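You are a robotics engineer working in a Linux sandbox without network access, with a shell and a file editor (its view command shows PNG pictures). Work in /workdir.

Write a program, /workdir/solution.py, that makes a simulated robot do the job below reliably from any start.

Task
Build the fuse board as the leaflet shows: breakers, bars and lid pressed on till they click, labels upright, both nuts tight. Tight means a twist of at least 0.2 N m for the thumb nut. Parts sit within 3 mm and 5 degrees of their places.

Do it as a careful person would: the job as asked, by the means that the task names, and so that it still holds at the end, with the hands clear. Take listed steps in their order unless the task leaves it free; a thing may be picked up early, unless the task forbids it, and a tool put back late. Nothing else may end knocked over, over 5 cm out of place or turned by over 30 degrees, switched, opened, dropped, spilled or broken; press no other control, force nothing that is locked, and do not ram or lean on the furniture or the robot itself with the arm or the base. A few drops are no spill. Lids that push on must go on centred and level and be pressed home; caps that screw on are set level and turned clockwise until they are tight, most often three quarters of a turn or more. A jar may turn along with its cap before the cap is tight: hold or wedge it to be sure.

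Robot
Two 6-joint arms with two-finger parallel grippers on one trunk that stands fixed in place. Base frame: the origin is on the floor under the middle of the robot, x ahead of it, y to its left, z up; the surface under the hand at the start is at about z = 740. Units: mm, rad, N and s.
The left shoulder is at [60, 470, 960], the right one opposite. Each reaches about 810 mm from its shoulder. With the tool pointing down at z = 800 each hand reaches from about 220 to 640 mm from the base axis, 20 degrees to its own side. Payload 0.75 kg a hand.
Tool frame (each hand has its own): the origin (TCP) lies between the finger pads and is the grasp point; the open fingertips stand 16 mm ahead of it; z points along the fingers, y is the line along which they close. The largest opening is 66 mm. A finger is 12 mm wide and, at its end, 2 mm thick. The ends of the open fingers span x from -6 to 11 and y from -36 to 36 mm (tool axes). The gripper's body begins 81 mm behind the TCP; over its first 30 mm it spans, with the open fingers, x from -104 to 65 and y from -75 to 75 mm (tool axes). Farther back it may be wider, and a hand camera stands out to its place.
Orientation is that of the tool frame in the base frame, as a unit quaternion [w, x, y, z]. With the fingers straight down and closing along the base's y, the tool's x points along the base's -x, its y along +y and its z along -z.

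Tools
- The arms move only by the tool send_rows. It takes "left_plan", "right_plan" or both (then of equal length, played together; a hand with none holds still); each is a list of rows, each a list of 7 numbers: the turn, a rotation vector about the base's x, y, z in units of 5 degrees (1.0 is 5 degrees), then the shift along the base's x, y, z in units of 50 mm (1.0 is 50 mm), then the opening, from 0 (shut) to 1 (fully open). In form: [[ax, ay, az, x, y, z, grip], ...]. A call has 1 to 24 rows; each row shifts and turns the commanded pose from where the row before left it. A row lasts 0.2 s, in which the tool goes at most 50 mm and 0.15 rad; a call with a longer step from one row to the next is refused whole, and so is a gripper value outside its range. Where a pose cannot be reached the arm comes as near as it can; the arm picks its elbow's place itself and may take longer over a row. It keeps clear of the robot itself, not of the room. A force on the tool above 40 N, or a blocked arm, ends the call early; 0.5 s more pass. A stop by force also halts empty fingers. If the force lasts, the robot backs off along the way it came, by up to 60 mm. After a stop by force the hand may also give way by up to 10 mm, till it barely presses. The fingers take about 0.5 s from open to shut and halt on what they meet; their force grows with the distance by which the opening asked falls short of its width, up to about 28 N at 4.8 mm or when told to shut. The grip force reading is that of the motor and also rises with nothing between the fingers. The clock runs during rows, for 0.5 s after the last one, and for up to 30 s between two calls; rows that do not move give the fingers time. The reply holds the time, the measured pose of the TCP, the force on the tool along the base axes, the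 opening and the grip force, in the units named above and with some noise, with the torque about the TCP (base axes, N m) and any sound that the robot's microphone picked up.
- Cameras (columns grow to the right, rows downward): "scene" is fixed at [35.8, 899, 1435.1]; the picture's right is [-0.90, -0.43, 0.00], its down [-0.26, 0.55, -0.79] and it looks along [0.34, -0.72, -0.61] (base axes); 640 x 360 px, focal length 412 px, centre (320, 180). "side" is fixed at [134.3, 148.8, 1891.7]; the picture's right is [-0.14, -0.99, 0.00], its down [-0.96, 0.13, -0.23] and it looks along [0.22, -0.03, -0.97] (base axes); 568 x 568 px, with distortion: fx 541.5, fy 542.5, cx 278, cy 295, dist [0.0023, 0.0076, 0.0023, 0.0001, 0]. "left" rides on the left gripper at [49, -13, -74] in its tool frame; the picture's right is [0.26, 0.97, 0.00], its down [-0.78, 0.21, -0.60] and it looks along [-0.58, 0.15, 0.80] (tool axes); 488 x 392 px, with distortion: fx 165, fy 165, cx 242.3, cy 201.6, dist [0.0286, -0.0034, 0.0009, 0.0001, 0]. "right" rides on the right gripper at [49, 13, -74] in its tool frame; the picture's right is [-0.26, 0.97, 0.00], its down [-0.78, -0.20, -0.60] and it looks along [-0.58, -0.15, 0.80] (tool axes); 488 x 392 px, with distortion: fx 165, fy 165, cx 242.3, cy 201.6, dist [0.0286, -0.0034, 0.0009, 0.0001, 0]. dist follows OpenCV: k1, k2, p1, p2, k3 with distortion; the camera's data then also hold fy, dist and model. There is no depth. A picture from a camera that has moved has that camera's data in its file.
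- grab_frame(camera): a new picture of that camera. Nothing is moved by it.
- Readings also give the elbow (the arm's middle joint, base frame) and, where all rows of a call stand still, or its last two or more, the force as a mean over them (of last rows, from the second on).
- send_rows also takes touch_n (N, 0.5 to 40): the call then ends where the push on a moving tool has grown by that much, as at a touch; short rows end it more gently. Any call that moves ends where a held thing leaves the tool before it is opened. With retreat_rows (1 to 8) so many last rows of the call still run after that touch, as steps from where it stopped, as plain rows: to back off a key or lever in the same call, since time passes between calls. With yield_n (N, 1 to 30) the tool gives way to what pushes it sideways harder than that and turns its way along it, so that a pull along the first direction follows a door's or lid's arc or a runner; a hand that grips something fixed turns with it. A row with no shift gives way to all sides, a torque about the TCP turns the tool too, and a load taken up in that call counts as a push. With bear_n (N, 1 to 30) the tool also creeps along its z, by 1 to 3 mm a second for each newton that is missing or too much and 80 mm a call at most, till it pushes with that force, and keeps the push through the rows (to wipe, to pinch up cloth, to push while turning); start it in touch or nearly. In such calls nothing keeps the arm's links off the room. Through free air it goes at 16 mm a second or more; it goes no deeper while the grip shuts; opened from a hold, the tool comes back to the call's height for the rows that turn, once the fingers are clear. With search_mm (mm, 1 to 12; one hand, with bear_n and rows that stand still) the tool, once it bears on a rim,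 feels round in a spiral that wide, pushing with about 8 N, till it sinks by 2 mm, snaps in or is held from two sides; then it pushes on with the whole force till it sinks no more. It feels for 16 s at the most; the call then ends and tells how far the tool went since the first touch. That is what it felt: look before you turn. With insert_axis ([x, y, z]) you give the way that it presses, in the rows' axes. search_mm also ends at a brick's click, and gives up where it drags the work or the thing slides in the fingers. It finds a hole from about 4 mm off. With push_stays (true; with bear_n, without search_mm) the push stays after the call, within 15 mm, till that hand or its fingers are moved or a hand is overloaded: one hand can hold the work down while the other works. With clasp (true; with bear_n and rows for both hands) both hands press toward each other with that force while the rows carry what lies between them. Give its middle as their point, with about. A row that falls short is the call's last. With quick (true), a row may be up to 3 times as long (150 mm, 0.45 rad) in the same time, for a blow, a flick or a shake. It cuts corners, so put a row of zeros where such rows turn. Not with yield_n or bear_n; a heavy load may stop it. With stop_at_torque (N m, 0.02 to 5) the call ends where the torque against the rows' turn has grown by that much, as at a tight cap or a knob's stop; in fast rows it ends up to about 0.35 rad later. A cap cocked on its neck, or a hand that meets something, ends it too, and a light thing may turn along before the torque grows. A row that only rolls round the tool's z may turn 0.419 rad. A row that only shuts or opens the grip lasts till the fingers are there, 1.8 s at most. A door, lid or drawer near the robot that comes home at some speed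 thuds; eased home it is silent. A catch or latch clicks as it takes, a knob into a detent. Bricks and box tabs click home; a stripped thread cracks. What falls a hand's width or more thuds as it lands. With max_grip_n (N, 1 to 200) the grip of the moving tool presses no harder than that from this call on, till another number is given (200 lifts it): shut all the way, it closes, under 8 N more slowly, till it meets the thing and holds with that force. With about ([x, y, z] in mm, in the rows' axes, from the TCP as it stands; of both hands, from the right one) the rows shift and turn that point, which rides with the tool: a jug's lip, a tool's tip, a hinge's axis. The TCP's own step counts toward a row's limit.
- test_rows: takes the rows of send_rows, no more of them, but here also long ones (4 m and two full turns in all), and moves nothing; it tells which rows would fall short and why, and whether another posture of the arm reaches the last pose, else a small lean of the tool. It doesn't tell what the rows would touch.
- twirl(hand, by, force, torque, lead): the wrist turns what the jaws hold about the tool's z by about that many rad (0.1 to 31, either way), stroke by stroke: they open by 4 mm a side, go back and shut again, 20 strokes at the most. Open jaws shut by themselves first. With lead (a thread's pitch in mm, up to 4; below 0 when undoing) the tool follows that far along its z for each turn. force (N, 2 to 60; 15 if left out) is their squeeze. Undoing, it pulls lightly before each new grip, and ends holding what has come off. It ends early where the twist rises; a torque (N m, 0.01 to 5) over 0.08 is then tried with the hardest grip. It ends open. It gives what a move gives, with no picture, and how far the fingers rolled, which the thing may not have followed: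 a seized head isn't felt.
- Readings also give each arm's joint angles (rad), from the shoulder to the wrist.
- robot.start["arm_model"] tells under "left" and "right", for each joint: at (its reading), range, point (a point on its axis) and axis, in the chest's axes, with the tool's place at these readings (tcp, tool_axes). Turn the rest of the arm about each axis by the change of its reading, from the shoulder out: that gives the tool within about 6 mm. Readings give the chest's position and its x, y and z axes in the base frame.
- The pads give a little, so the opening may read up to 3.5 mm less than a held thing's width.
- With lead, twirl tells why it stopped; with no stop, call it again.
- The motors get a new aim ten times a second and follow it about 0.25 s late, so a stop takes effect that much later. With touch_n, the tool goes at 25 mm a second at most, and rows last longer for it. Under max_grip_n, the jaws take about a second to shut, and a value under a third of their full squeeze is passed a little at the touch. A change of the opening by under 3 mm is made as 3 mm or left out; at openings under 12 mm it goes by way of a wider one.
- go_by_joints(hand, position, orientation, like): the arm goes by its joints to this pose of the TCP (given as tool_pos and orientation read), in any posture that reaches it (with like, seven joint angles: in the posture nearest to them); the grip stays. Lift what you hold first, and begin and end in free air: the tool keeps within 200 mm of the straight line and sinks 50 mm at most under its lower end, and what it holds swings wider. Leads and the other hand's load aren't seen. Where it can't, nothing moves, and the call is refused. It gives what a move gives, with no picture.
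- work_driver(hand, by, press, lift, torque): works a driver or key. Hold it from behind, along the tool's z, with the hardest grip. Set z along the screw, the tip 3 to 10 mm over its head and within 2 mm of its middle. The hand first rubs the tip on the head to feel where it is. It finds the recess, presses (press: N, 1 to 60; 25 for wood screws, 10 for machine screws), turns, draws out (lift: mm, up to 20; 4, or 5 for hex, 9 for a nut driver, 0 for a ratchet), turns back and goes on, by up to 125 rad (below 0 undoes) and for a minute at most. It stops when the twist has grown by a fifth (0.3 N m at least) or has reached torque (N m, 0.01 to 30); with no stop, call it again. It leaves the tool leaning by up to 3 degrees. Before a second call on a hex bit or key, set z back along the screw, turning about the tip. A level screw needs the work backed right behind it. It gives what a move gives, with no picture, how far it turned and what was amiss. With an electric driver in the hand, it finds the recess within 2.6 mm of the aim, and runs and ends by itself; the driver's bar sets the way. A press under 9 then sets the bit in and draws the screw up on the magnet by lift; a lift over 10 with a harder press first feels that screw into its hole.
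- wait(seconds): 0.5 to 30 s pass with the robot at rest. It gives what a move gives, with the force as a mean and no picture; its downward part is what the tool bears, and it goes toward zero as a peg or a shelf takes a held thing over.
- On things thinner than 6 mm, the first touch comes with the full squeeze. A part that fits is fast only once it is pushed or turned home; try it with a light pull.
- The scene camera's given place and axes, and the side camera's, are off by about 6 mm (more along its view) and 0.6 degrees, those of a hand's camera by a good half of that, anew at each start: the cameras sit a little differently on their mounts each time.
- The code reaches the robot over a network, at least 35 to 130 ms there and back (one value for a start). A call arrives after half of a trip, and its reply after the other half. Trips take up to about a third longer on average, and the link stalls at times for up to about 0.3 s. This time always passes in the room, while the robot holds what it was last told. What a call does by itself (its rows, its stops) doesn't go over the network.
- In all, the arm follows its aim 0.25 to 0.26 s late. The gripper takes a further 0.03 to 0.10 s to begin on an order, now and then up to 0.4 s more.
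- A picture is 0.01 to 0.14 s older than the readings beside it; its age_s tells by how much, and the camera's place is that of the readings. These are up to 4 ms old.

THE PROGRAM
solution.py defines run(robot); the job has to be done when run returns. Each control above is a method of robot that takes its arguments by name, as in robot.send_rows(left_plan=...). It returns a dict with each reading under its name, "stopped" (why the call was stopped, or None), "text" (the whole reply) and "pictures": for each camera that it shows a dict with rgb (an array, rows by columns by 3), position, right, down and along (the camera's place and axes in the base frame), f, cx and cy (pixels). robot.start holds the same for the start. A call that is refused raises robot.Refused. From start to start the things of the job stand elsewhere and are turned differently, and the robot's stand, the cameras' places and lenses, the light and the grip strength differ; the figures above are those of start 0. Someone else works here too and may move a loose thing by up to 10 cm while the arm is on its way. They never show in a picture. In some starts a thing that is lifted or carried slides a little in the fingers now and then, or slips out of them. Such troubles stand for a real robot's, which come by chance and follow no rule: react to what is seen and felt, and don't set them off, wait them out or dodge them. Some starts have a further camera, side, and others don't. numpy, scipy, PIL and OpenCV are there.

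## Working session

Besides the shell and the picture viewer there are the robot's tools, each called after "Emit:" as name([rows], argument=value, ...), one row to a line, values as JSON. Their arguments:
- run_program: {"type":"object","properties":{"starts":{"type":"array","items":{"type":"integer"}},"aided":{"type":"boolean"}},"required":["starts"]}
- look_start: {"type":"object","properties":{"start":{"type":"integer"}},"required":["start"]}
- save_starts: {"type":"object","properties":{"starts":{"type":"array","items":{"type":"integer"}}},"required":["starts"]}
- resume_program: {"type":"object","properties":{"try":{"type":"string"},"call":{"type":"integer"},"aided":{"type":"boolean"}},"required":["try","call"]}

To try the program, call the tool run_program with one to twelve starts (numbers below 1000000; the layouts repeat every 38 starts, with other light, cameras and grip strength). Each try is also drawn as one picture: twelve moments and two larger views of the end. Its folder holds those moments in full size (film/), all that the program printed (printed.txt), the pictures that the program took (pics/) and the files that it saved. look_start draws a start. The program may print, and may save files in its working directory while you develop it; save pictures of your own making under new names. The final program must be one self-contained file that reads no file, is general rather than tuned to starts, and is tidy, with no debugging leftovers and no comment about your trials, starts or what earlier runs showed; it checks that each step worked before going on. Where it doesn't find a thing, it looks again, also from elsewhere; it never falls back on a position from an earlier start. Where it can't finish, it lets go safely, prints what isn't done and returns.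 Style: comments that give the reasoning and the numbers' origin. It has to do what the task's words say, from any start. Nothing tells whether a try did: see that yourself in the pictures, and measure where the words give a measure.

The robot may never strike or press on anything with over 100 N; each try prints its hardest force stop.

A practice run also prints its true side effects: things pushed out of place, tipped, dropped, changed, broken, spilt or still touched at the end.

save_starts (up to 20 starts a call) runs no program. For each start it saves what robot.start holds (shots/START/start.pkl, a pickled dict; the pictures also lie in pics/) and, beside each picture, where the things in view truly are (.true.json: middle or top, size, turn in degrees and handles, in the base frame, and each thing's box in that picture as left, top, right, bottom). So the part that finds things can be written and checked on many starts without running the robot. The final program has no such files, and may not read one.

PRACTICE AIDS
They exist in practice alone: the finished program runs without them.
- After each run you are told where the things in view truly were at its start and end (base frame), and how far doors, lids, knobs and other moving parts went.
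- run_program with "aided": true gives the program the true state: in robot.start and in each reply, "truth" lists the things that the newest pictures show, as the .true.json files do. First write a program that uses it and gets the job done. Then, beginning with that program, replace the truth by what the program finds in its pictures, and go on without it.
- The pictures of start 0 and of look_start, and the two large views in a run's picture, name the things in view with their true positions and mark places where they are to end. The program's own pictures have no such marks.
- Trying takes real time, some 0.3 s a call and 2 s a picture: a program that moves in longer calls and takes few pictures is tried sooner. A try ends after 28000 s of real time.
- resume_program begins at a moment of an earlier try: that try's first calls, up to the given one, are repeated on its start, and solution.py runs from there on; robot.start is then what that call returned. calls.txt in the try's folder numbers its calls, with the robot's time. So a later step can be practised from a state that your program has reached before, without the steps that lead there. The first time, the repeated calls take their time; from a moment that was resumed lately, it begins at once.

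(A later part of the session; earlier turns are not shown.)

```bash
cd /workdir; cat src/45_scene.py src/47_find.py
```

```text
# ---------------------------------------------------------------- the scene

def first_gain(picture):
    """A guess at the gains that take out a camera's colour cast: the palest things in view are white."""
    pixels = np.asarray(picture['rgb'], float)[::3, ::3].reshape(-1, 3)
    pale = pixels.min(1)
    return RGB[COLOUR['white']] / np.median(pixels[pale >= np.percentile(pale, 96)], 0)


class Hand:
    """What is known of one hand: its pose, the place of its camera, its opening and what it holds."""

    def __init__(self, name, scene, start):
        self.name, self.tool = name, Tool(1 if name == 'right' else -1, scene.base)
        self.mount = Frame(inv(read_pose(start, name)) @ camera_pose(start['pictures'][name]), self.tool)
        self.opening, self.held, self.gain, self.pictures, self.seen_at = OPEN, None, None, 0, np.zeros(6)
        # The joints read 1 to 3 degrees off; the camera sits some 3 mm and 0.3 degrees off its drawn place.
        scene.belief.admit(self.tool, np.repeat([2 * DEG, WANDER], 6))
        scene.belief.admit(self.mount, spreads((3, 2, 4), 0.35))

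    def fingers(self):
        """Both blades, then the coarser parts of the gripper, which only serve to mask what they hide."""
        sides = [(side, pose(p=Y * side * self.opening / 2)) for side in (1, -1)]
        return ([Thing(('blade', side), T, self.tool, plain=False) for side, T in sides]
                + [Thing(('knuckle', side), T, self.tool, plain=False) for side, T in sides]
                + [Thing('palm', np.eye(4), self.tool, plain=False)])


class Part(Thing):
    """A part of the board. Its pose is None while it isn't found. It remembers the grasps that failed on it,
    and a nut how often it has been turned round on its stud."""

    def __init__(self, kind):
        super().__init__(kind)
        self.seat, self.last, self.failed, self.turns = None, None, [], None

    def lose(self):
        self.last, self.local = self.last if self.local is None else self.middle, None


class Scene:
    """All things in the mat's frame, whose origin lies under the middle of the housing."""

    def __init__(self, start):
        self.belief, self.bench = Belief(), Frame(np.eye(4))
        # The housing stands within the left arm's reach, on a level table whose top is at z = 740.
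        self.base = Frame(pose(p=(-560, -90, -748)))
        self.belief.admit(self.base, spreads((45, 65, 3), (0.1, 0.1, 0.5)))
        self.mat, self.table, self.housing = (Thing(k, np.eye(4), self.bench) for k in ('mat', 'table', 'housing'))
        self.belief.admit(self.housing, spreads((1, 1, 0.1), (0.02, 0.02, 0.2)))
        self.fixed, self.parts = [self.mat, self.table, self.housing], [Part(kind) for kind, _ in SEATS]
        # The leaflet stands behind the housing. It is only kept clear of, as is the robot's own trunk.
        self.hazards = [Thing('leaflet', pose(p=(165, -25, 0)), self.bench), Thing('trunk', np.eye(4), self.base)]
        self.hands = {name: Hand(name, self, start) for name in ('left', 'right')}

    @property
    def things(self):
        return self.fixed + [part for part in self.parts if part.local is not None]

    @property
    def loose(self):
        return [part for part in self.parts if part.local is not None and part.parent is self.bench]

    @property
    def lost(self):
        return [part for part in self.parts if part.local is None]

    @property
    def built(self):
        return self.fixed + [part for part in self.parts if part.seat is not None]

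    def share(self, edges):
        """How much of the fixed things' edges was found; where little of them shows, it counts as a half."""
        shown, matched = sum(edges.agreement(thing) for thing in self.fixed)
        return (matched + 40) / (shown + 80)

    def distrust(self, hand):
        self.belief.loosen(hand.tool, np.repeat([0.7 * DEG, 0], 6))
        self.belief.loosen(hand.mount, spreads(0.5, 0.1))
        self.belief.loosen(self.base, spreads((4, 4, 1), (0.03, 0.03, 0.2)))

    def register(self, view):
        """Finds the mat and the housing in a picture whose camera is still much in doubt. Tells how well."""
        belief, found = self.belief, []
        before = belief.memory()
        for attempt in range(12):
            belief.recall(before)
            # The cover passes for the housing in a blurred picture, so the search starts from several places.
            if attempt:
                belief.apply(dice.multivariate_normal(belief.moved, belief.P, check_valid='ignore'))
            for step in (0.8, 0.25):
                belief.seek(view, self.things, self.fixed, step)
            found.append((self.share(belief.fit([view], self.things, self.fixed, 4)[0]), belief.memory()))
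            if found[-1][0] > 0.56:
                break
        share, after = max(found, key=lambda entry: entry[0])
        belief.recall(after if share > 0.42 else before)
        return share

    def see(self, hand, picture):
        """Corrects the hand and all things that its picture shows. Returns the edges that were sought.
        The camera's place is reckoned from the tool's reading, by which the arm is also steered."""
        belief, tool = self.belief, hand.tool
        kept = 0.9 * np.exp(-norm(tool.q - hand.seen_at) / 0.5)
        belief.fade(tool, np.repeat([1, kept], 6), WANDER)
        tool.wander, hand.seen_at = tool.wander * kept, tool.q
        view = View(picture, hand.mount, first_gain(picture) if hand.gain is None else hand.gain, hand.fingers())
        sought = self.things
        if hand.pictures == 0:
            belief.seek(view, [], view.riders[:2], 1.2)
            belief.fit([view], [], view.riders[:2], 3)
        if hand.pictures < 4 and hand.held is None:
            sought += view.riders[:2]
        if belief.doubt(hand.mount, self.bench, place(view.T, Z * 200)) > 6:
            self.register(view)
        before = belief.memory()
        edges = belief.fit([view], self.things, sought)[0]
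        if self.share(edges) < 0.3:
            # The mat and the housing aren't where they should be: what is known of this arm may be wrong.
            after, share = belief.memory(), self.share(edges)
            belief.recall(before)
            self.distrust(hand)
            if self.register(view) > share + 0.15:
                edges = belief.fit([view], self.things, sought)[0]
            else:
                belief.recall(after)
        if hand.pictures < 4:
            hand.gain = self.true_gain(view)
            view.balance(hand.gain)
        if hand.pictures < 2:
            # The first pictures are taken from afar, where a wrong edge is easily matched.
            self.distrust(hand)
        hand.pictures += 1
        return edges

    def true_gain(self, view):
        """The gains that give the mat its known colour, averaged with those of the pictures before."""
        grid, _, colour, tones = view.render(self.things, 8)
        mat = colour == COLOUR['mat']
        if mat.sum() < 100:
            return view.gain
        return np.sqrt(view.gain * np.median(tones[mat] / (view.read(grid, view.raw)[mat] + 0.5), 0))


# ---------------------------------------------------------------- finding the parts

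# How far a paint's hue strays, as a share of its brightness. Metals mirror their surroundings.
STRAY = np.array([{'mat': .02, 'smoke': .03, 'wood': .04, 'white': .03, 'grey': .03, 'steel': .04, 'brass': .09,
                   'copper': .09}.get(name, .06) for name in PAINT], np.float32)
# The least and most brightness of a face that looks up and of one that doesn't, as shares of its paint's.
SHADES = np.log([[{'brass': (.4, 1.7), 'copper': (.55, 1.5), 'mat': (.55, 1.2), 'smoke': (.8, 1.15),
                   'black': (.4, 1.7)}.get(name, (.68, 1.3)) for name in PAINT],
                 [{'brass': (.3, 1.3), 'smoke': (.65, 1.05), 'black': (.25, 1.2)}.get(name, (.3, .95))
                  for name in PAINT]]).astype(np.float32)
# The ways in which a part can rest on the flat, as turns from upright.
UPRIGHT, ON_SIDE, ON_BACK = [np.eye(3)], [rot(X * np.pi / 2), rot(X * -np.pi / 2)], [rot(X * np.pi)]
ON_END = [rot(Y * np.pi / 2), rot(Y * -np.pi / 2)]
RESTS = {'grommet': UPRIGHT + ON_END[:1], 'neutral': UPRIGHT + ON_END[:1], 'earth': UPRIGHT + ON_END[:1],
         'sleeve': UPRIGHT + ON_SIDE[:1], 'nut': UPRIGHT, 'cover': UPRIGHT, 'lid': UPRIGHT,
         'comb': UPRIGHT + ON_END[1:] + [rot(Y * 54 * DEG)], **{kind: UPRIGHT + ON_SIDE for kind in MODULES}}
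# And those that a part only comes to by a fall.
MISHAPS = {'grommet': ON_SIDE[:1], 'neutral': ON_SIDE[:1] + ON_BACK, 'earth': ON_SIDE[:1] + ON_BACK, 'sleeve': [],
           'nut': ON_SIDE[:1], 'cover': [], 'lid': ON_END[:1], 'comb': ON_BACK, **{kind: ON_END for kind in MODULES}}
# The paint by which each kind is first picked out.
TELLTALE = {'grommet': 'black', 'neutral': 'blue', 'earth': 'green', 'sleeve': 'black', 'nut': 'brass',
            'comb': 'copper', 'cover': 'white', 'lid': 'smoke', **{k: sort[1] for k, sort in MODULES.items()}}
# Poses that look much like a part's true one: a module turned about, the comb off by a tooth, the lid off along.
HALF_TURN = pose(rot(Z * np.pi))
LOOK_ALIKES = {'comb': [pose(p=Y * y) for y in (-18, 18)], 'lid': [pose(p=Y * y) for y in (-10, 10)],
               **{kind: [HALF_TURN] for kind in MODULES if kind != 'blank'}}
# The large and plain come first, so that a small part isn't seen in a piece or a shadow of another.
TIERS = (['cover'], ['main', 'trip', 'orange', 'blue', 'green'], ['blank'], ['comb', 'neutral', 'earth'], ['nut'],
         ['grommet', 'sleeve'], ['lid'])
# A gain or loss in likelihood below this may come from a sliver at the edge of a picture.
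CLEAR_GAIN = 100
# The doubt about a part that rests on level ground.
RESTING = spreads((3, 3, 0.3), (0.5, 0.5, 5))


def is_there(part, agreement, least):
    """Whether at least that share of a part's edges was found. Those of the clear lid are faint."""
    shown, matched = agreement
    return matched >= (2 * least - 0.7 if part.kind == 'lid' else least) * (shown + 5)


class Relief:
    """The height of the table and of some things on it, on a grid of 1 mm that reaches from trunk to leaflet."""

    def __init__(self, things):
        self.corner = np.array([-440, -640])
        self.map = np.full((760, 1320), MAT[2][0], np.float32)
        pieces = [place(thing.T, corners) for thing in things
                  for corners, solid in zip(thing.shape.corners, thing.shape.solid) if solid]
        for corners in sorted(pieces, key=lambda corners: corners[:, 2].max()):
            outline = cv2.convexHull(((corners[:, :2] - self.corner)[:, ::-1] * 16).astype(np.int32))
            cv2.fillConvexPoly(self.map, outline, corners[:, 2].max(), cv2.LINE_4, 4)

    def cells(self, points):
        return tuple(np.clip(points[..., k] - self.corner[k] + 0.5, 0, self.map.shape[k] - 1).astype(np.int32)
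                     for k in (0, 1))

    def under(self, points):
        return self.map[self.cells(points)]

    def footing(self, shape, poses):
        """Points on a shape and the ground under them, 2 mm inward: a part may lie right beside a step."""
        points = place(poses, shape.skin)
        return points, self.under(points + 2 * unit((place(poses, shape.middle)[..., None, :] - points) * (1, 1, 0)))

    def level(self, shape, poses):
        return np.ptp(self.footing(shape, poses)[1], axis=-1) < 1

    def settle(self, shape, rests, poses):
        """Poses let down till the shape touches. On level ground it also falls into the nearest way of resting."""
        ups = np.array(rests)[:, 2]
        up = np.einsum('kij,kj->ki', poses[:, :3, :3], ups[(poses[:, 2, :3] @ ups.T).argmax(1)])
        turn = unit(np.cross(up, Z)) * (np.arccos(np.clip(up[:, 2], -1, 1)) * self.level(shape, poses))[:, None]
        poses = nudged(poses @ pose(p=shape.middle), np.c_[0 * turn, turn]) @ pose(p=-shape.middle)
        points, ground = self.footing(shape, poses)
        return shifted(poses, Z * (ground - points[..., 2]).max(-1)[:, None])


def pixel_worth(depth):
    """A close view tells more than a far one, but far less than its many pixels would have it."""
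    return np.minimum(depth / 250, 1) ** 1.5


class Evidence:
    """For every second pixel of a view: the log likelihood of each paint, on a face that looks up or not."""

    def __init__(self, view):
        self.view, self.layers = view, {}
        grid = np.stack(np.meshgrid(np.arange(0, view.width, 2), np.arange(0, view.height, 2)), -1)
        self.columns, self.slopes = grid.shape[1], view.slopes(grid)
        self.pixels = view.image[::2, ::2].reshape(-1, 3)
        self.burnt = (view.raw[::2, ::2].max(2) > 245).ravel()
        self.likely = np.stack([self.likelihood(paint, k) for k, paint in enumerate(RGB)], 1)
        # What lies beyond the known things may have any colour, and so may a nut's side, which mirrors the ground.
        self.likely[:, [COLOUR['none'], COLOUR['mirror']]] = -1
        self.bare = self.likely[:, COLOUR['smoke']].copy()
        # The lid lets half of the light through.
        self.over_wood = self.likelihood(RGB[COLOUR['smoke']] + (RGB[COLOUR['wood']] - RGB[COLOUR['mat']]) / 2,
                                         COLOUR['smoke'])

    def likelihood(self, paint, k):
        along, bright = self.pixels @ unit(paint), norm(self.pixels, axis=1)
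        stray = (STRAY[k] + 0.1 * self.burnt).astype(np.float32)
        hue = (bright ** 2 - along ** 2) / (2.5 + stray * bright) ** 2
        shade = np.log((along + 1) / norm(paint))
        low, high = SHADES[:, k, :1], SHADES[:, k, 1:]
        beyond = (np.maximum(low - shade, 0) + np.maximum(shade - high, 0)) / 0.15
        # A paint that strays further claims each colour less. A few pixels fit nothing: glints, print, edges.
        return np.log(np.exp(-0.5 * (hue + beyond ** 2)) * (0.04 / stray) + 0.04)

    def layer(self, thing, T):
        """The pixels that a thing covers at a pose in the camera's frame, with its depth and paint at each."""
        depth, who, colour, normal = trace([(thing, T)], self.slopes)
        hit = np.flatnonzero(who == 0)
        return hit, depth[hit], colour[hit] + len(RGB) * (normal[hit] @ self.view.T[2, :3] < 0.7)

    def explain(self, things):
        """Notes the depth of the known things and how well their paints fit, pixel by pixel."""
        count = len(self.slopes)
        self.depth, paint = np.full(count, np.inf, np.float32), np.zeros(count, int)
        for thing, T in self.view.cast_of(things):
            if thing not in self.layers or np.abs(self.layers[thing][0] - T).max() > 0.002:
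                self.layers[thing] = T, *self.layer(thing, T)
            _, hit, depth, paints = self.layers[thing]
            nearer = depth < self.depth[hit]
            self.depth[hit[nearer]], paint[hit[nearer]] = depth[nearer], paints[nearer]
            if thing.kind == 'table':
                self.likely[:, COLOUR['smoke']] = np.where(paint == COLOUR['wood'], self.over_wood, self.bare)
        self.fits = self.likely.reshape(-1, count)[paint, np.arange(count)]

    def judge(self, thing):
        """How much better the picture is explained with a part than without, and the area that it shows; then
        both for its telltale paint alone."""
        hit, depth, paints = self.layer(thing, inv(self.view.T) @ thing.T)
        worth = 4 * pixel_worth(depth) * (depth < self.depth[hit] + 1)
        better = worth * (self.likely.reshape(-1, len(self.fits))[paints, hit] - self.fits[hit])
        telling = paints % len(RGB) == COLOUR[TELLTALE[thing.kind]]
        return better.sum(), worth.sum(), better @ telling, worth @ telling

    def weigh(self, shape, poses):
        """The same for a shape at many poses, roughly: from the spots on its faces."""
        T = (inv(self.view.T) @ poses).astype(np.float32)
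        gain, shown = np.zeros((2, len(T)))
        middle = place(T, shape.middle)
        reach = shape.radius * self.view.f[0] / np.maximum(middle[:, 2], 1)
        some = np.flatnonzero((middle[:, 2] > 10) & self.view.shows(self.view.pixels(middle), -1.5 * reach))
        T, turns = T[some], T[some, :3, :3].swapaxes(1, 2)
        spots = shape.spots.astype(np.float32) @ turns + T[:, None, :3, 3]
        slant = -dot(shape.facing.astype(np.float32) @ turns, spots)
        which, spot = np.nonzero((slant > 0) & (spots[..., 2] > 10))
        spots, slant = spots[which, spot], slant[which, spot]
        pixels = self.view.pixels(spots)
        inside = self.view.shows(pixels, 1.5)
        u, v = (pixels / 2 + 0.5).astype(int).T * inside
        index = v * self.columns + u
        area = (shape.areas[spot] * slant * self.view.f[0] ** 2 / spots[:, 2] ** 3
                * (inside & (spots[:, 2] < self.depth[index] + 3)))
        aside = (poses[some, 2, :3] @ shape.facing.T)[which, spot] < 0.7
        better = self.likely[aside.astype(int), shape.tints[spot], index] - self.fits[index]
        worth = area * pixel_worth(spots[:, 2])
        gain[some], shown[some] = np.bincount(which, worth * better, len(T)), np.bincount(which, worth, len(T))
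        return gain, shown

    def seeds(self, colour, count):
        """Rays through pixels that this paint fits better than the known things do, and where they meet those."""
        better = self.likely[:, COLOUR[colour]].max(0) - self.fits
        better = cv2.erode(better.reshape(-1, self.columns), np.ones((2, 2))).ravel()
        some = np.flatnonzero((better > 1) & np.isfinite(self.depth) & (self.depth > 95))
        some = dice.permutation(some)[:count]
        rays = np.c_[self.slopes[some], np.ones(len(some))] @ self.view.T[:3, :3].T
        return rays, self.view.T[2, 3] + rays[:, 2] * self.depth[some]


class Search:
    """Seeks parts in some views by their paint, among the things that are known."""

    def __init__(self, scene, evidence, fallen=False):
        self.scene, self.evidence, self.relief = scene, evidence, Relief(scene.built)
        self.rests = {kind: RESTS[kind] + MISHAPS[kind] * fallen for kind in RESTS}

    def explain(self, things):
        for e in self.evidence:
            e.explain(things)

    def weigh(self, kind, poses):
        return sum(np.array(e.weigh(SHAPES[kind], poses)) for e in self.evidence)

    def judge(self, thing):
        return sum(np.array(e.judge(thing)) for e in self.evidence)

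    def trials(self, kind, count):
        """Resting poses that put a spot of the kind's telltale paint on a pixel of that paint."""
        shape, poses = SHAPES[kind], [np.zeros((0, 4, 4))]
        marks = shape.spots[shape.tints == COLOUR[TELLTALE[kind]]]
        for e in self.evidence:
            rays, grounds = e.seeds(TELLTALE[kind], count)
            if not len(rays):
                continue
            rays, grounds = (np.repeat(a, min(count // len(a), 30), 0) for a in (rays, grounds))
            R = spin(2, dice.uniform(0, 7, len(rays))) @ dice.choice(self.rests[kind], len(rays))
            T = pose(R, Z * (np.clip(grounds, -8, 80) - (R @ shape.hull.T)[:, 2].min(1))[:, None])
            mark, eye = place(T, dice.choice(marks, len(rays))[:, None])[:, 0], e.view.T[:3, 3]
            poses.append(shifted(T, eye + rays * ((mark[:, 2] - eye[2]) / rays[:, 2])[:, None] - mark))
        poses = np.vstack(poses)
        x, y, _ = place(poses, shape.middle).T
        return poses[(x > TABLE[0][0] - 10) & (x < 170) & (y > TABLE[1][0]) & (y < TABLE[1][1])]

    def polish(self, kind, poses):
        """The resting pose near the given ones that explains the pictures best."""
        shape, rests = SHAPES[kind], self.rests[kind]
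        centre, back = pose(p=shape.middle), pose(p=-shape.middle)

        def settle(middles):
            return self.relief.settle(shape, rests, middles @ back) @ centre

        def score(middles):
            # Of two poses that fit alike, the one that tips less is the likelier.
            gain, shown = self.weigh(kind, middles @ back)
            return gain - 0.15 * shown * np.arccos(np.clip(middles[:, 2, :3] @ np.array(rests)[:, 2].T, -1, 1)).min(1)

        tip, step = min(10, 300 / shape.radius), 3 + shape.radius / 15
        middles = climb(score, settle(poses @ centre), spreads((step, step, 0), (tip, tip, 14)), 3, 10, 14, settle)
        return climb(score, middles[:30], spreads((2.5, 2.5, 0), (tip, tip, 5)), 4, 5, 20, settle)[0] @ back

    def offers(self, kind, places):
        """Poses for a part of this kind at so many likely places."""
        shape, found = SHAPES[kind], []
        poses = self.trials(kind, 2000 // (len(self.evidence) + 1) + 400)
        if len(poses):
            poses = poses[np.argsort(-self.weigh(kind, poses)[0])]
        for _ in range(places):
            if not len(poses):
                break
            near = norm(place(poses - poses[0], shape.middle), axis=1) < max(0.55 * shape.radius, 24)
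            # Each way of resting is tried by itself, or the first to fit well would crowd out a better one.
            rest = (poses[:, 2, :3] @ np.array(self.rests[kind])[:, 2].T).argmax(1)
            found += [Thing(kind, self.polish(kind, poses[near & (rest == k)][:40])) for k in np.unique(rest[near])]
            poses = poses[~near]
        return found

    def mark(self, thing):
        """How good a find is, or zero if it is none. A clean fit counts for more than a wide one."""
        gain, shown, telling, painted = self.judge(thing)
        if gain < max(0.5 * shown, CLEAR_GAIN) or telling < 0.3 * painted or self.overlaps(thing.shape, thing.T):
            return 0
        return gain * np.sqrt(gain / shown)

    def overlaps(self, shape, T):
        """Whether a shape at T would reach deep into another thing."""
        core = place(T, shape.middle + 0.6 * (shape.spots - shape.middle))
        return any((thing.shape.outside(place(inv(thing.T), core)) < 0).mean() > 0.15 for thing in self.scene.things)

    def likeliest(self, part):
        """A part's pose, or a look-alike of it if that fits the paints better; the edges fit both."""
        poses = [part.T] + [part.T @ slip for slip in LOOK_ALIKES.get(part.kind, [])]
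        return max(poses, key=lambda T: self.judge(Thing(part.kind, T))[0])

    def take(self, part, T, least):
        """Puts a part at a pose found by its paint and makes that exact by its edges, if those are there."""
        belief, level = self.scene.belief, self.relief.level(part.shape, T)
        part.local, part.parent = T, self.scene.bench
        for _ in range(3):
            belief.admit(part, RESTING if level else spreads(3, 8))
            edges = belief.fit([e.view for e in self.evidence], self.scene.things, [part], 8, 4)
            T, part.local = part.local, self.likeliest(part)
            if np.allclose(T, part.local):
                break
        belief.loosen(part, spreads((1, 1, 0.2), (0.3, 0.3, 2)) if level else spreads(2, 3))
        if not is_there(part, sum(e.agreement(part) for e in edges), least):
            part.local = None
        return part.local is not None

    def find(self, parts, bars=(0.6, 0.52, 0.4)):
        """Places those of the lost parts that the pictures show."""
        # A true find mostly shows over 0.6 of its edges, a false one under 0.5. Less is put up with at last.
        for kinds, least in itertools.product(TIERS, bars):
            waiting = [part for part in parts if part.kind in kinds and part.local is None]
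            if not waiting:
                continue
            self.explain(self.scene.things)
            offers = []
            for kind in sorted({part.kind for part in waiting}):
                offers += self.offers(kind, 1 + sum(TELLTALE[part.kind] == TELLTALE[kind] for part in waiting))
            for mark, offer in sorted(((self.mark(o), o) for o in offers), key=lambda entry: -entry[0]):
                part = next((part for part in waiting if part.kind == offer.kind and part.local is None), None)
                if part and mark and self.mark(offer) > 0.5 * mark and self.take(part, offer.T, least):
                    self.explain(self.scene.things)
```

```bash
cd /workdir; cat src/25_parts.py src/48_room.py; cat dev/h.py; cat dev/ed.py
```

```text
# ---------------------------------------------------------------- the things of the job
# All places are given in the housing's frame: its origin is in the middle of the housing's underside, on the
# mat; x points away from the robot, y to its left. A part's own frame is that of its seat, with the origin in
# the middle of its underside. The sizes (mm) were measured by fitting these shapes to hand camera pictures.

FLOOR, WALL_TOP, SILL, BOSS_TOP, STUD_TOP = 4, 28, 8, 20, 73
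STUDS, NOTCHES, SOCKETS = (122, -122), (70, 0, -70), (48, -48)
NOTCH_X, SOCKET_X, TROUGH_X, TROUGH_FLOOR = -85.3, 63.7, -50.4, 29
MAT = (-232, 106.6), (-404, 463), (-8, 0)
TABLE = (-271, 420), (-566, 640), (-38, -8)
NOSE_TOP, COVER_TOP, FIN_X, NUT_HEIGHT = 67.3, 34.4, 54.8, 16


def both(span):
    return span, (-span[1], -span[0])


def fence(xs, ys, zs, thick, colour):
    """Four walls whose outsides span xs and ys."""
    return [box((xs[0], xs[0] + thick), ys, zs, colour), box((xs[1] - thick, xs[1]), ys, zs, colour),
            box(xs, (ys[0], ys[0] + thick), zs, colour), box(xs, (ys[1] - thick, ys[1]), zs, colour)]


def housing_pieces():
    front, ends = (-87, -83.7), [140] + [y + side for y in NOTCHES for side in (11.6, -11.6)] + [-140]
    trough = (TROUGH_X - 8.6, TROUGH_X + 8.6), (-85.7, 85.7)
    pieces = [box(174, 280, (0, FLOOR), 'white'), box((83.7, 87), 280, (0, WALL_TOP), 'white'),
              box(front, 280, (0, SILL), 'white'), box(35.6, 180.8, (FLOOR, 11.4), 'steel'),
              box(*trough, (FLOOR, TROUGH_FLOOR), 'white'), *fence(*trough, (TROUGH_FLOOR, 37.3), 2.5, 'white')]
    pieces += [box(front, ends[k:k + 2], (0, WALL_TOP), 'white') for k in (0, 2, 4, 6)]
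    pieces += [box(174, ys, (0, WALL_TOP), 'white') for ys in both((136.7, 140))]
    pieces += [box(39.2, ys, (FLOOR, 21.2), 'black') for ys in both((90.4, 97.6))]
    for y in STUDS:
        pieces += [rod(0, y, 18, (FLOOR, BOSS_TOP), 'white'), rod(0, y, 6, (BOSS_TOP, STUD_TOP), 'white')]
    for y, colour in zip(SOCKETS, ('blue', 'green')):
        pieces += fence((SOCKET_X - 10, SOCKET_X + 10), (y - 31, y + 31), (FLOOR, 12.8), 2, colour)
    return pieces


def module_pieces(slots, colour):
    """A module for the rail, whose slots are 18 mm apart. Its label is on the far side, its lever on the near."""
    width = 18 * slots - 1.5
    pieces = [box(80.7, width, (7.4, 47.3), 'white'), box(44.2, width, (47.3, NOSE_TOP), colour)]
    pieces += [box(xs, width, (0, 7.4), 'white') for xs in both((18.3, 40.35))]
    if colour != 'grey':
        pieces += [box((-13.4, -6.4), width - 4, (NOSE_TOP, 75.7), 'black'),
                   box((7.9, 18.3), width - 0.3, (NOSE_TOP, NOSE_TOP + 0.1), 'white', solid=False)]
    return pieces


def bar_pieces(colour):
    return ([box(14, 55.3, (0, 26.8), colour), box(8.6, 53, (26.8, 33.4), 'brass')]
            + [rod(0, 10.3 * k, 5.9, (34.2, 34.3), 'white', solid=False) for k in range(-2, 3)])


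def cover_pieces():
    plate = (COVER_TOP - 2.5, COVER_TOP)
    pieces = [box(174, ys, plate, 'white') for ys in both((90.3, 139.8))]
    pieces += [box(xs, 279.6, plate, 'white') for xs in both((23.3, 87))]
    pieces += fence((-87, 87), (-139.8, 139.8), (0, COVER_TOP), 3, 'white')
    pieces += fence((-25.8, 25.8), (-92.8, 92.8), (COVER_TOP, 39.5), 2.5, 'white')
    pieces += [box(xs, 61.7, (COVER_TOP, 47.6), 'white') for xs in both((FIN_X - 4.2, FIN_X + 4.2))]
    return pieces + [rod(0, y, 7.4, (COVER_TOP - 1, COVER_TOP + 0.1), 'hole', solid=False) for y in STUDS]


def comb_pieces():
    copper = (22.6, 23.8)
    return ([box(9.8, 163, (0, 22.6), 'white'), box(8, 161, copper, 'copper')]
            + [box((4, 21.1), (y - 3.6, y + 3.6), copper, 'copper') for y in range(-63, 64, 18)])


def leaflet_pieces():
    """Room, in steps, for an A3 card that leans back by 30 degrees; the origin is in the middle of its foot."""
    return [box((10 * k, 200), 480, (0, 17 * (k + 1)), 'white') for k in range(15)]


def finger_pieces(side):
    """A finger in the tool's frame, with y counted from its pad."""
    def slab(*levels):
        return np.array([(x, side * y, z) for xs, ys, z in levels for x in xs for y in ys], float), 'black', True
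    waist = (-20.7, 17.8), (5, 23.1), -35
    return ([slab(((-2.35, 7.55), (0, 1.4), 15.75), waist)],
            [slab(waist, ((-28.5, 18), (6.5, 24), -57)), box(41, (7 * side, 24.5 * side), (-85, -56), 'black'),
             rod(17, -48, 22, (3.5 * side, 25.5 * side), 'black', axis=1)])


MODULES = {'main': (2, 'red'), 'trip': (2, 'yellow'), 'orange': (1, 'orange'), 'blue': (1, 'blue'),
           'green': (1, 'green'), 'blank': (1, 'grey')}
SHAPES = {
    'housing': Shape(housing_pieces(), 3.5), 'leaflet': Shape(leaflet_pieces(), 100),
    'mat': Shape([box(*MAT, 'mat')], 8), 'table': Shape([box(*TABLE, 'wood')], 10),
    **{kind: Shape(module_pieces(*sort), 2) for kind, sort in MODULES.items()},
    'neutral': Shape(bar_pieces('blue'), 2), 'earth': Shape(bar_pieces('green'), 2),
    'grommet': Shape([box(xs, 28.5, (0, 22.4), 'black') for xs in both((2.4, 6.3))]
                     + [box(4.8, 22, (3, 22.4), 'black')], 1.5),
    'sleeve': Shape([rod(0, 0, 15.8, (0, 39.8), 'black'), rod(0, 0, 9.3, (-0.1, 39.9), 'hole', solid=False)], 1.5),
    'nut': Shape([rod(0, 0, 25.3, (0, NUT_HEIGHT), 'mirror'),
                  rod(0, 0, 25.1, (-0.1, NUT_HEIGHT + 0.1), 'brass', solid=False),
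                  rod(0, 0, 5.6, (-0.2, NUT_HEIGHT + 0.2), 'hole', solid=False)], 1.5),
    'comb': Shape(comb_pieces(), 2.5), 'cover': Shape(cover_pieces(), 4),
    'lid': Shape([box(57.3, 191.2, (0, 24), 'smoke')], 4),
    # The robot keeps its hands some 25 mm off its trunk, whose top is at z = 833.
    'trunk': Shape([box((-300, 208), 1240, (0, 862), 'black')], 200),
    'clutter': Shape([box(1000, 1500, (0, 90), 'black')], 200),
    'palm': Shape([box(46, 150, (-111, -81), 'black')], 20),
    **{('blade', side): Shape(finger_pieces(side)[0], 2) for side in (1, -1)},
    **{('knuckle', side): Shape(finger_pieces(side)[1], 20) for side in (1, -1)},
}


def slot(first, slots=1):
    """The seat of a module on the rail, whose slots are counted from the left."""
    return pose(p=(0, 81 - 18 * (first - 1) - 9 * (slots - 1), FLOOR))


# The leaflet's steps in their order: each part with its seat.
SEATS = [*[('grommet', pose(p=(NOTCH_X, y, SILL - 3))) for y in NOTCHES],
         *[(kind, pose(p=(SOCKET_X, y, FLOOR))) for kind, y in zip(('neutral', 'earth'), SOCKETS)],
         ('main', slot(1, 2)), ('trip', slot(3, 2)), ('orange', slot(5)), ('blue', slot(6)), ('blue', slot(7)),
         ('green', slot(8)), ('green', slot(9)), ('blank', slot(10)), ('comb', pose(p=(TROUGH_X, 0, TROUGH_FLOOR))),
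         *[('sleeve', pose(p=(0, y, BOSS_TOP))) for y in STUDS], ('cover', pose(p=(0, 0, WALL_TOP))),
         *[('nut', pose(p=(0, y, WALL_TOP + COVER_TOP))) for y in STUDS], ('lid', pose(p=(0, 0, WALL_TOP + COVER_TOP)))]


# ---------------------------------------------------------------- room for the hand

def gripper_balls():
    """Balls that fill the gripper: middle in the tool's frame, radius, and the finger (1, -1) that carries it."""
    finger = [(17, 14.5, -48, 11), (10, 16, -70, 12), (-10, 16, -70, 12)]
    for z in (15.5, 12, 8, 3, -3, -10, -18, -26, -35, -45, -55):
        back, front, inner, outer = (np.interp(-z, (-15.75, 35, 57), ends) for ends in
                                     ((-2.35, -20.7, -28.5), (7.55, 17.8, 18), (0, 5, 6.5), (1.4, 23.1, 24)))
        r = min(int((15.75 - z) / 12), 4)
        finger += [(x, y, z, r) for x in np.linspace(back + r, front - r, int((front - back) / (6 + 2 * r)) + 2)
                   for y in (inner + r, outer - r)]
    rail = [(x, y, -96, 15) for x in (-10, 10) for y in range(-60, 61, 20)]
    camera = [ball for side in (1, -1) for ball in ((54, 14 * side, -82, 17), (32, 10 * side, -95, 15))]
    # Across from the camera a box of 42 x 42 x 23 mm stands out on a bracket, tilted by 25 degrees.
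    body = [(-87.4 - 0.9 * a, y, -115 + 0.42 * a, 14) for a in (-13, 0, 13) for y in (-13, 0, 13)]
    body += [(-50, 0, -140, 20), (0, 0, -140, 38), (0, 0, -200, 45)]
    balls = np.array([(x, side * y, z, r, side) for x, y, z, r in finger for side in (1, -1)]
                     + [(*ball, 0) for ball in rail + camera + body], np.float32)
    return balls[:, :3], balls[:, 3].astype(np.int32), balls[:, 4]


BALLS, RADII, CARRIERS = gripper_balls()
# The jaws open by at least this much more than what they hold: twice the error of a move on either side.
PLAY = 6
# The room that a hand may have to spare, in steps.
SPARES = 0, 2, 4, 7


def balls_at(opening):
    return BALLS + np.multiply.outer(np.multiply.outer(opening, CARRIERS / 2), Y).astype(np.float32)


class Room(Relief):
    """A relief with copies in which all things have grown sideways by 0 to 60 mm."""

    def __init__(self, things):
        super().__init__(things)
        self.grown = np.empty((61, *self.map.shape), np.uint8)
        self.grown[0] = np.clip(self.map + 10.5, 0, 255)
        for k in range(60):
            # Crosses and squares by turns add up to an octagon.
            kernel = cv2.getStructuringElement(cv2.MORPH_RECT if k % 2 else cv2.MORPH_CROSS, (3, 3))
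            self.grown[k + 1] = cv2.dilate(self.grown[k], kernel)

    def headroom(self, points, radii, spare):
        """How far the lowest of some balls is above whatever is under it or within spare mm of that."""
        return (points[..., 2] - radii + 10 - self.grown[(radii + spare, *self.cells(points))]).min(-1)

    def leeway(self, T, openings):
        """For hands at many poses: how many of the steps of spare room each has. None means that it collides."""
        steps = np.zeros(len(T), int)
        for first in range(0, len(T), 1000):
            some = np.arange(first, min(first + 1000, len(T)))
            points = place(T[some].astype(np.float32), balls_at(openings[some]))
            for spare in SPARES:
                free = self.headroom(points, RADII, spare) > 0.3
                some, points = some[free], points[free]
                steps[some] += 1
        return steps
"dev harness: logs, overlays, watchdog, saved states"
import sys,os,time,pickle,signal,traceback,builtins,json;sys.path[:0]=['/workdir/dev','/workdir']
import mk,vw,ov;globals().update(mk.load());sol=sys.modules['sol']
np.set_printoptions(precision=1,suppress=True,linewidth=220)
OUT=None;T0=time.time();R=None;J=None
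def log(*a):
    global OUT
    OUT=OUT or open('out.txt','w');builtins.print('%4d'%R.n,*a,file=OUT,flush=True)
def say(*a): log('!!',*a);builtins.print(R.n,*a)
sol.print=say
class Logged:
    def __init__(s,robot,n=0): s.r=robot;s.start=robot.start;s.Refused=robot.Refused;s.log=[];s.n=n;s.pics=0;s.wait_s=0;s.t=0
    def __getattr__(s,name):
        f=getattr(s.r,name)
        def call(**kw):
            t=time.time();r=f(**kw);s.wait_s+=time.time()-t;s.n+=1;s.t=r.get('t',s.t);s.pics+=name=='grab_frame'
            s.log.append((s.n,name,kw,{k:v for k,v in r.items() if k not in('text','pictures')},{}))
            if name=='grab_frame':
                p=dict(r['pictures'][kw['camera']]);p['rgb']=cv2.imencode('.png',p['rgb'])[1];s.log[-1][4]['pic']=p
            s.log[-1][4]['text']=[l for l in r.get('text','').split('\n') if not l.startswith(('t:','left_','right_','chest'))];extra=[l[:130] for l in r.get('text','').split('\n') if l and not l.startswith(('t:','left_','right_','chest','left joints allow','right joints allow','stops so far'))]
            if name!='grab_frame' and extra: log('   >>',extra)
            return r
        return call
def wrap(cls,name):
    def deco(f):
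        old=getattr(cls,name);setattr(cls,name,lambda *a,**k:f(old,*a,**k))
    return deco
def d6(g): return '%s%s'%(g[:3],g[3:]/DEG)
def lean(T): return int(np.arccos(-T[2,2].clip(-1,1))/DEG+.5)
def off(part,T): return np.r_[part.middle-place(T,part.shape.middle),gap(T,part.T)[3:]]
CTX={'seat':None};SPOT=[]
@wrap(Arm,'send')
def _(old,s,aims,*a,**k):
    q0,a0=s.tool.q.copy(),s.aim.copy()
    try: old(s,aims,*a,**k)
    finally:
        if R.log: R.log[-1][4].update(arm=s.name,q0=q0,a0=a0,aims=aims,q=s.tool.q.copy(),way=s.way.copy(),bias=s.bias.copy(),held=s.hand.held and s.hand.held.kind,step=s.in_step)
@wrap(Arm,'follow')
def _(old,s,path,*a,**k):
    old(s,path,*a,**k);R.log[-1][4].update(wanted=path[-1],by=sys._getframe(2).f_code.co_name)
def where(s):
    p=s.hand.held
    return ' part '+d6(off(p,CTX['seat'].T)) if p and CTX['seat'] else ''
@wrap(Arm,'line')
def _(old,s,*stops,**k):
    old(s,*stops,**k);log('    line err',-gap(s.tool.T,stops[-1])[:3],where(s))
@wrap(Arm,'press')
def _(old,s,T,force,**k):
    old(s,T,force,**k)
    if force: log('    press',force,'F',s.reply[s.name+'_contact_force'],'z %.1f'%s.tool.T[2,3],where(s))
@wrap(Arm,'twist')
def _(old,s,poses,torque):
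    r=old(s,poses,torque);log('    twist',r,'%d deg'%(5*len(poses)-5),'lean',lean(poses[0]),'err',-gap(s.tool.T,poses[-1])[:3],'M',np.array(s.reply[s.name+'_wrist_torque'])*10,s.hand.opening);return r
@wrap(Arm,'look')
def _(old,s):
    p=J.in_hand;T=p.T if p and p.local is not None else None;H=s.tool.T;e=old(s);txt=''
    if T is not None:
        a=e.agreement(p);txt='%s %d/%d moved %s'%(p.kind,a[1],a[0],d6(off(p,T)))
    log('   look',s.name[0],'fixed %.2f'%s.scene.share(e),'hand',gap(H,s.tool.T)[:3],txt,where(s))
    os.makedirs('ov',exist_ok=True);cv2.imwrite('ov/%04d.jpg'%R.n,ov.overlay(e.view,e,2)[...,::-1],[1,88]);return e
@wrap(Job,'pick')
def _(old,s,leg):
    log(' pick',leg.part.kind,leg.hand,'cost %.0f'%leg.cost,'at',leg.part.middle,'tilt',180-lean(leg.start),'w %.0f'%leg.width,'pad',place(leg.grasp,PADS),'lean',lean(leg.start@leg.grasp),'>',lean(leg.goal@leg.grasp),'to',leg.goal[:3,3],leg.last)
    r=old(s,leg);log('    holds',r[0].hand.opening,r[0].reply[r[0].name+'_grasp_force']);return r
@wrap(Job,'insert')
def _(old,s,arm,seat,room):
    CTX['seat']=seat
    try: old(s,arm,seat,room);log('  inserted',s.clicked)
    finally: CTX['seat']=None
@wrap(Job,'check_hold')
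def _(old,s,arm):
    p=arm.hand.held;f=Belief.recall;k=[];g=Belief.seek;L=[]
    def recall(*a): k.append('r');L.append(p.local);return f(*a)
    def seek(*a,**kw): k.append('s');return g(*a,**kw)
    Belief.recall,Belief.seek=recall,seek
    L0=p.local;os.makedirs('hold',exist_ok=True);pickle.dump((s.scene,arm.name),open('hold/%d.pkl'%(R.n+1),'wb'))
    try: old(s,arm)
    finally: Belief.recall,Belief.seek=f,g
    d=lambda A,B:d6(gap(A@pose(p=place(inv(L0),PADS)),B@pose(p=place(inv(L0),PADS))))
    log('    hold',d(L0,p.local),'WIDE'+where(arm) if k and k[-1]=='s' else 'refused '+d(L0,L[-1]) if k else '')
for name in('put','thumb','screw','recover','make_room','seek'):
    def f(old,s,*a,name=name,**k): log(' ',name);return old(s,*a,**k)
    wrap(Job,name)(f)
@wrap(Job,'lies_in')
def _(old,s,arm,part,seat):
    r=old(s,arm,part,seat);log('  lies_in',r,d6(off(part,seat.T)));return r
@wrap(Search,'take')
def _(old,s,part,T,least):
    f=Belief.fit;keep=[]
    def fit(b,*a,**k): keep.append(f(b,*a,**k));return keep[-1]
    Belief.fit=fit
    try: r=old(s,part,T,least)
    finally: Belief.fit=f
    if len(s.evidence)<5:
        L,part.local=part.local,part.local if r else T;a=sum(e.agreement(part) for e in keep[-1]);j=s.judge(part)
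        log('    take',part.kind,r,part.middle,'%d/%d'%(a[1],a[0]),'gain %d/%d'%(j[0],j[1]),d6(off(part,T)));part.local=L
    return r
@wrap(Job,'survey')
def _(old,s):
    old(s);log('base',s.scene.base.T[:3,3],' | '.join('%s %s t%d'%(p.kind,p.middle.round().astype(int).tolist(),180-lean(p.T)) if p.local is not None else p.kind+' LOST' for p in s.scene.parts))
    pickle.dump([(p.kind,p.local) for p in s.scene.parts]+[('base',s.scene.base.local)],open('found.pkl','wb'))
    lost=[p.kind for p in s.scene.parts if p.local is None]
    if lost: say('lost after survey',lost)
def state(s):
    keep=s.robot,s.sky;s.robot=s.sky=None
    for a in s.arms.values(): a.robot=None
    try: os.makedirs('st',exist_ok=True);pickle.dump(s,open('st/%d.pkl'%R.n,'wb'))
    finally:
        s.robot,s.sky=keep
        for a in s.arms.values(): a.robot=s.robot
ONLY=set();START=int(os.getcwd().split('start')[-1]) if 'start' in os.getcwd() else -1;STOP=[None];TRY=[0];MOST=[99]
class Skip(Exception): pass
@wrap(Job,'advance')
def _(old,s,*a):
    TRY[0]+=1
    if TRY[0]>MOST[0]: raise Skip()
    return old(s,*a)
@wrap(Job,'mount')
def _(old,s,kind,seat):
    if any(p.seat is not None and np.allclose(p.seat.local[:3,3],seat.local[:3,3]) and p.kind==kind for p in s.scene.parts): return True
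    if ONLY and kind not in ONLY: return True
    if kind==STOP[0]: return False
    state(s);log('==',kind,'t %.0f wall %.0f wait %.0f pics %d'%(R.t,time.time()-T0,R.wait_s,R.pics));TRY[0]=0
    try: return old(s,kind,seat)
    except Skip: say('SKIPPED',kind);s.recover();return True
def alarm(*a): raise KeyboardInterrupt('watchdog')
def main(robot,limit=3300,resume=None,body=None):
    global R,J
    R=Logged(robot);signal.signal(signal.SIGALRM,alarm);signal.alarm(limit)
    try:
        if resume:
            R.n=int(os.path.basename(resume)[:-4]);J=pickle.load(open(resume,'rb'));J.robot=R;J.survey=lambda:None
            for a in J.arms.values(): a.robot=R
            J.sky=Room(J.scene.hazards+[Thing('clutter',np.eye(4))]);Job.survey=lambda s:None;del J.survey
        else: J=Job(R)
        (body or Job.build)(J)
    except BaseException: say(traceback.format_exc()[-900:])
    finally:
        signal.alarm(0);pickle.dump(R.log,open('log.pkl','wb'));say('end t %.0f wall %.0f wait %.0f pics %d'%(R.t,time.time()-T0,R.wait_s,R.pics))
def sub(f,a,b):
    f='/workdir/src/'+f.replace('.py','')+'.py' if '/' not in f else f
    s=open(f).read(); assert s.count(a)==1,(f,a,s.count(a)); open(f,'w').write(s.replace(a,b))
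def cut(f,a,b,new):
    f='/workdir/src/'+f.replace('.py','')+'.py' if '/' not in f else f
    s=open(f).read(); assert s.count(a)==1,(f,a,s.count(a));i=s.index(a);j=len(s) if b is None else s.index(b,i); open(f,'w').write(s[:i]+new+s[j:])
```

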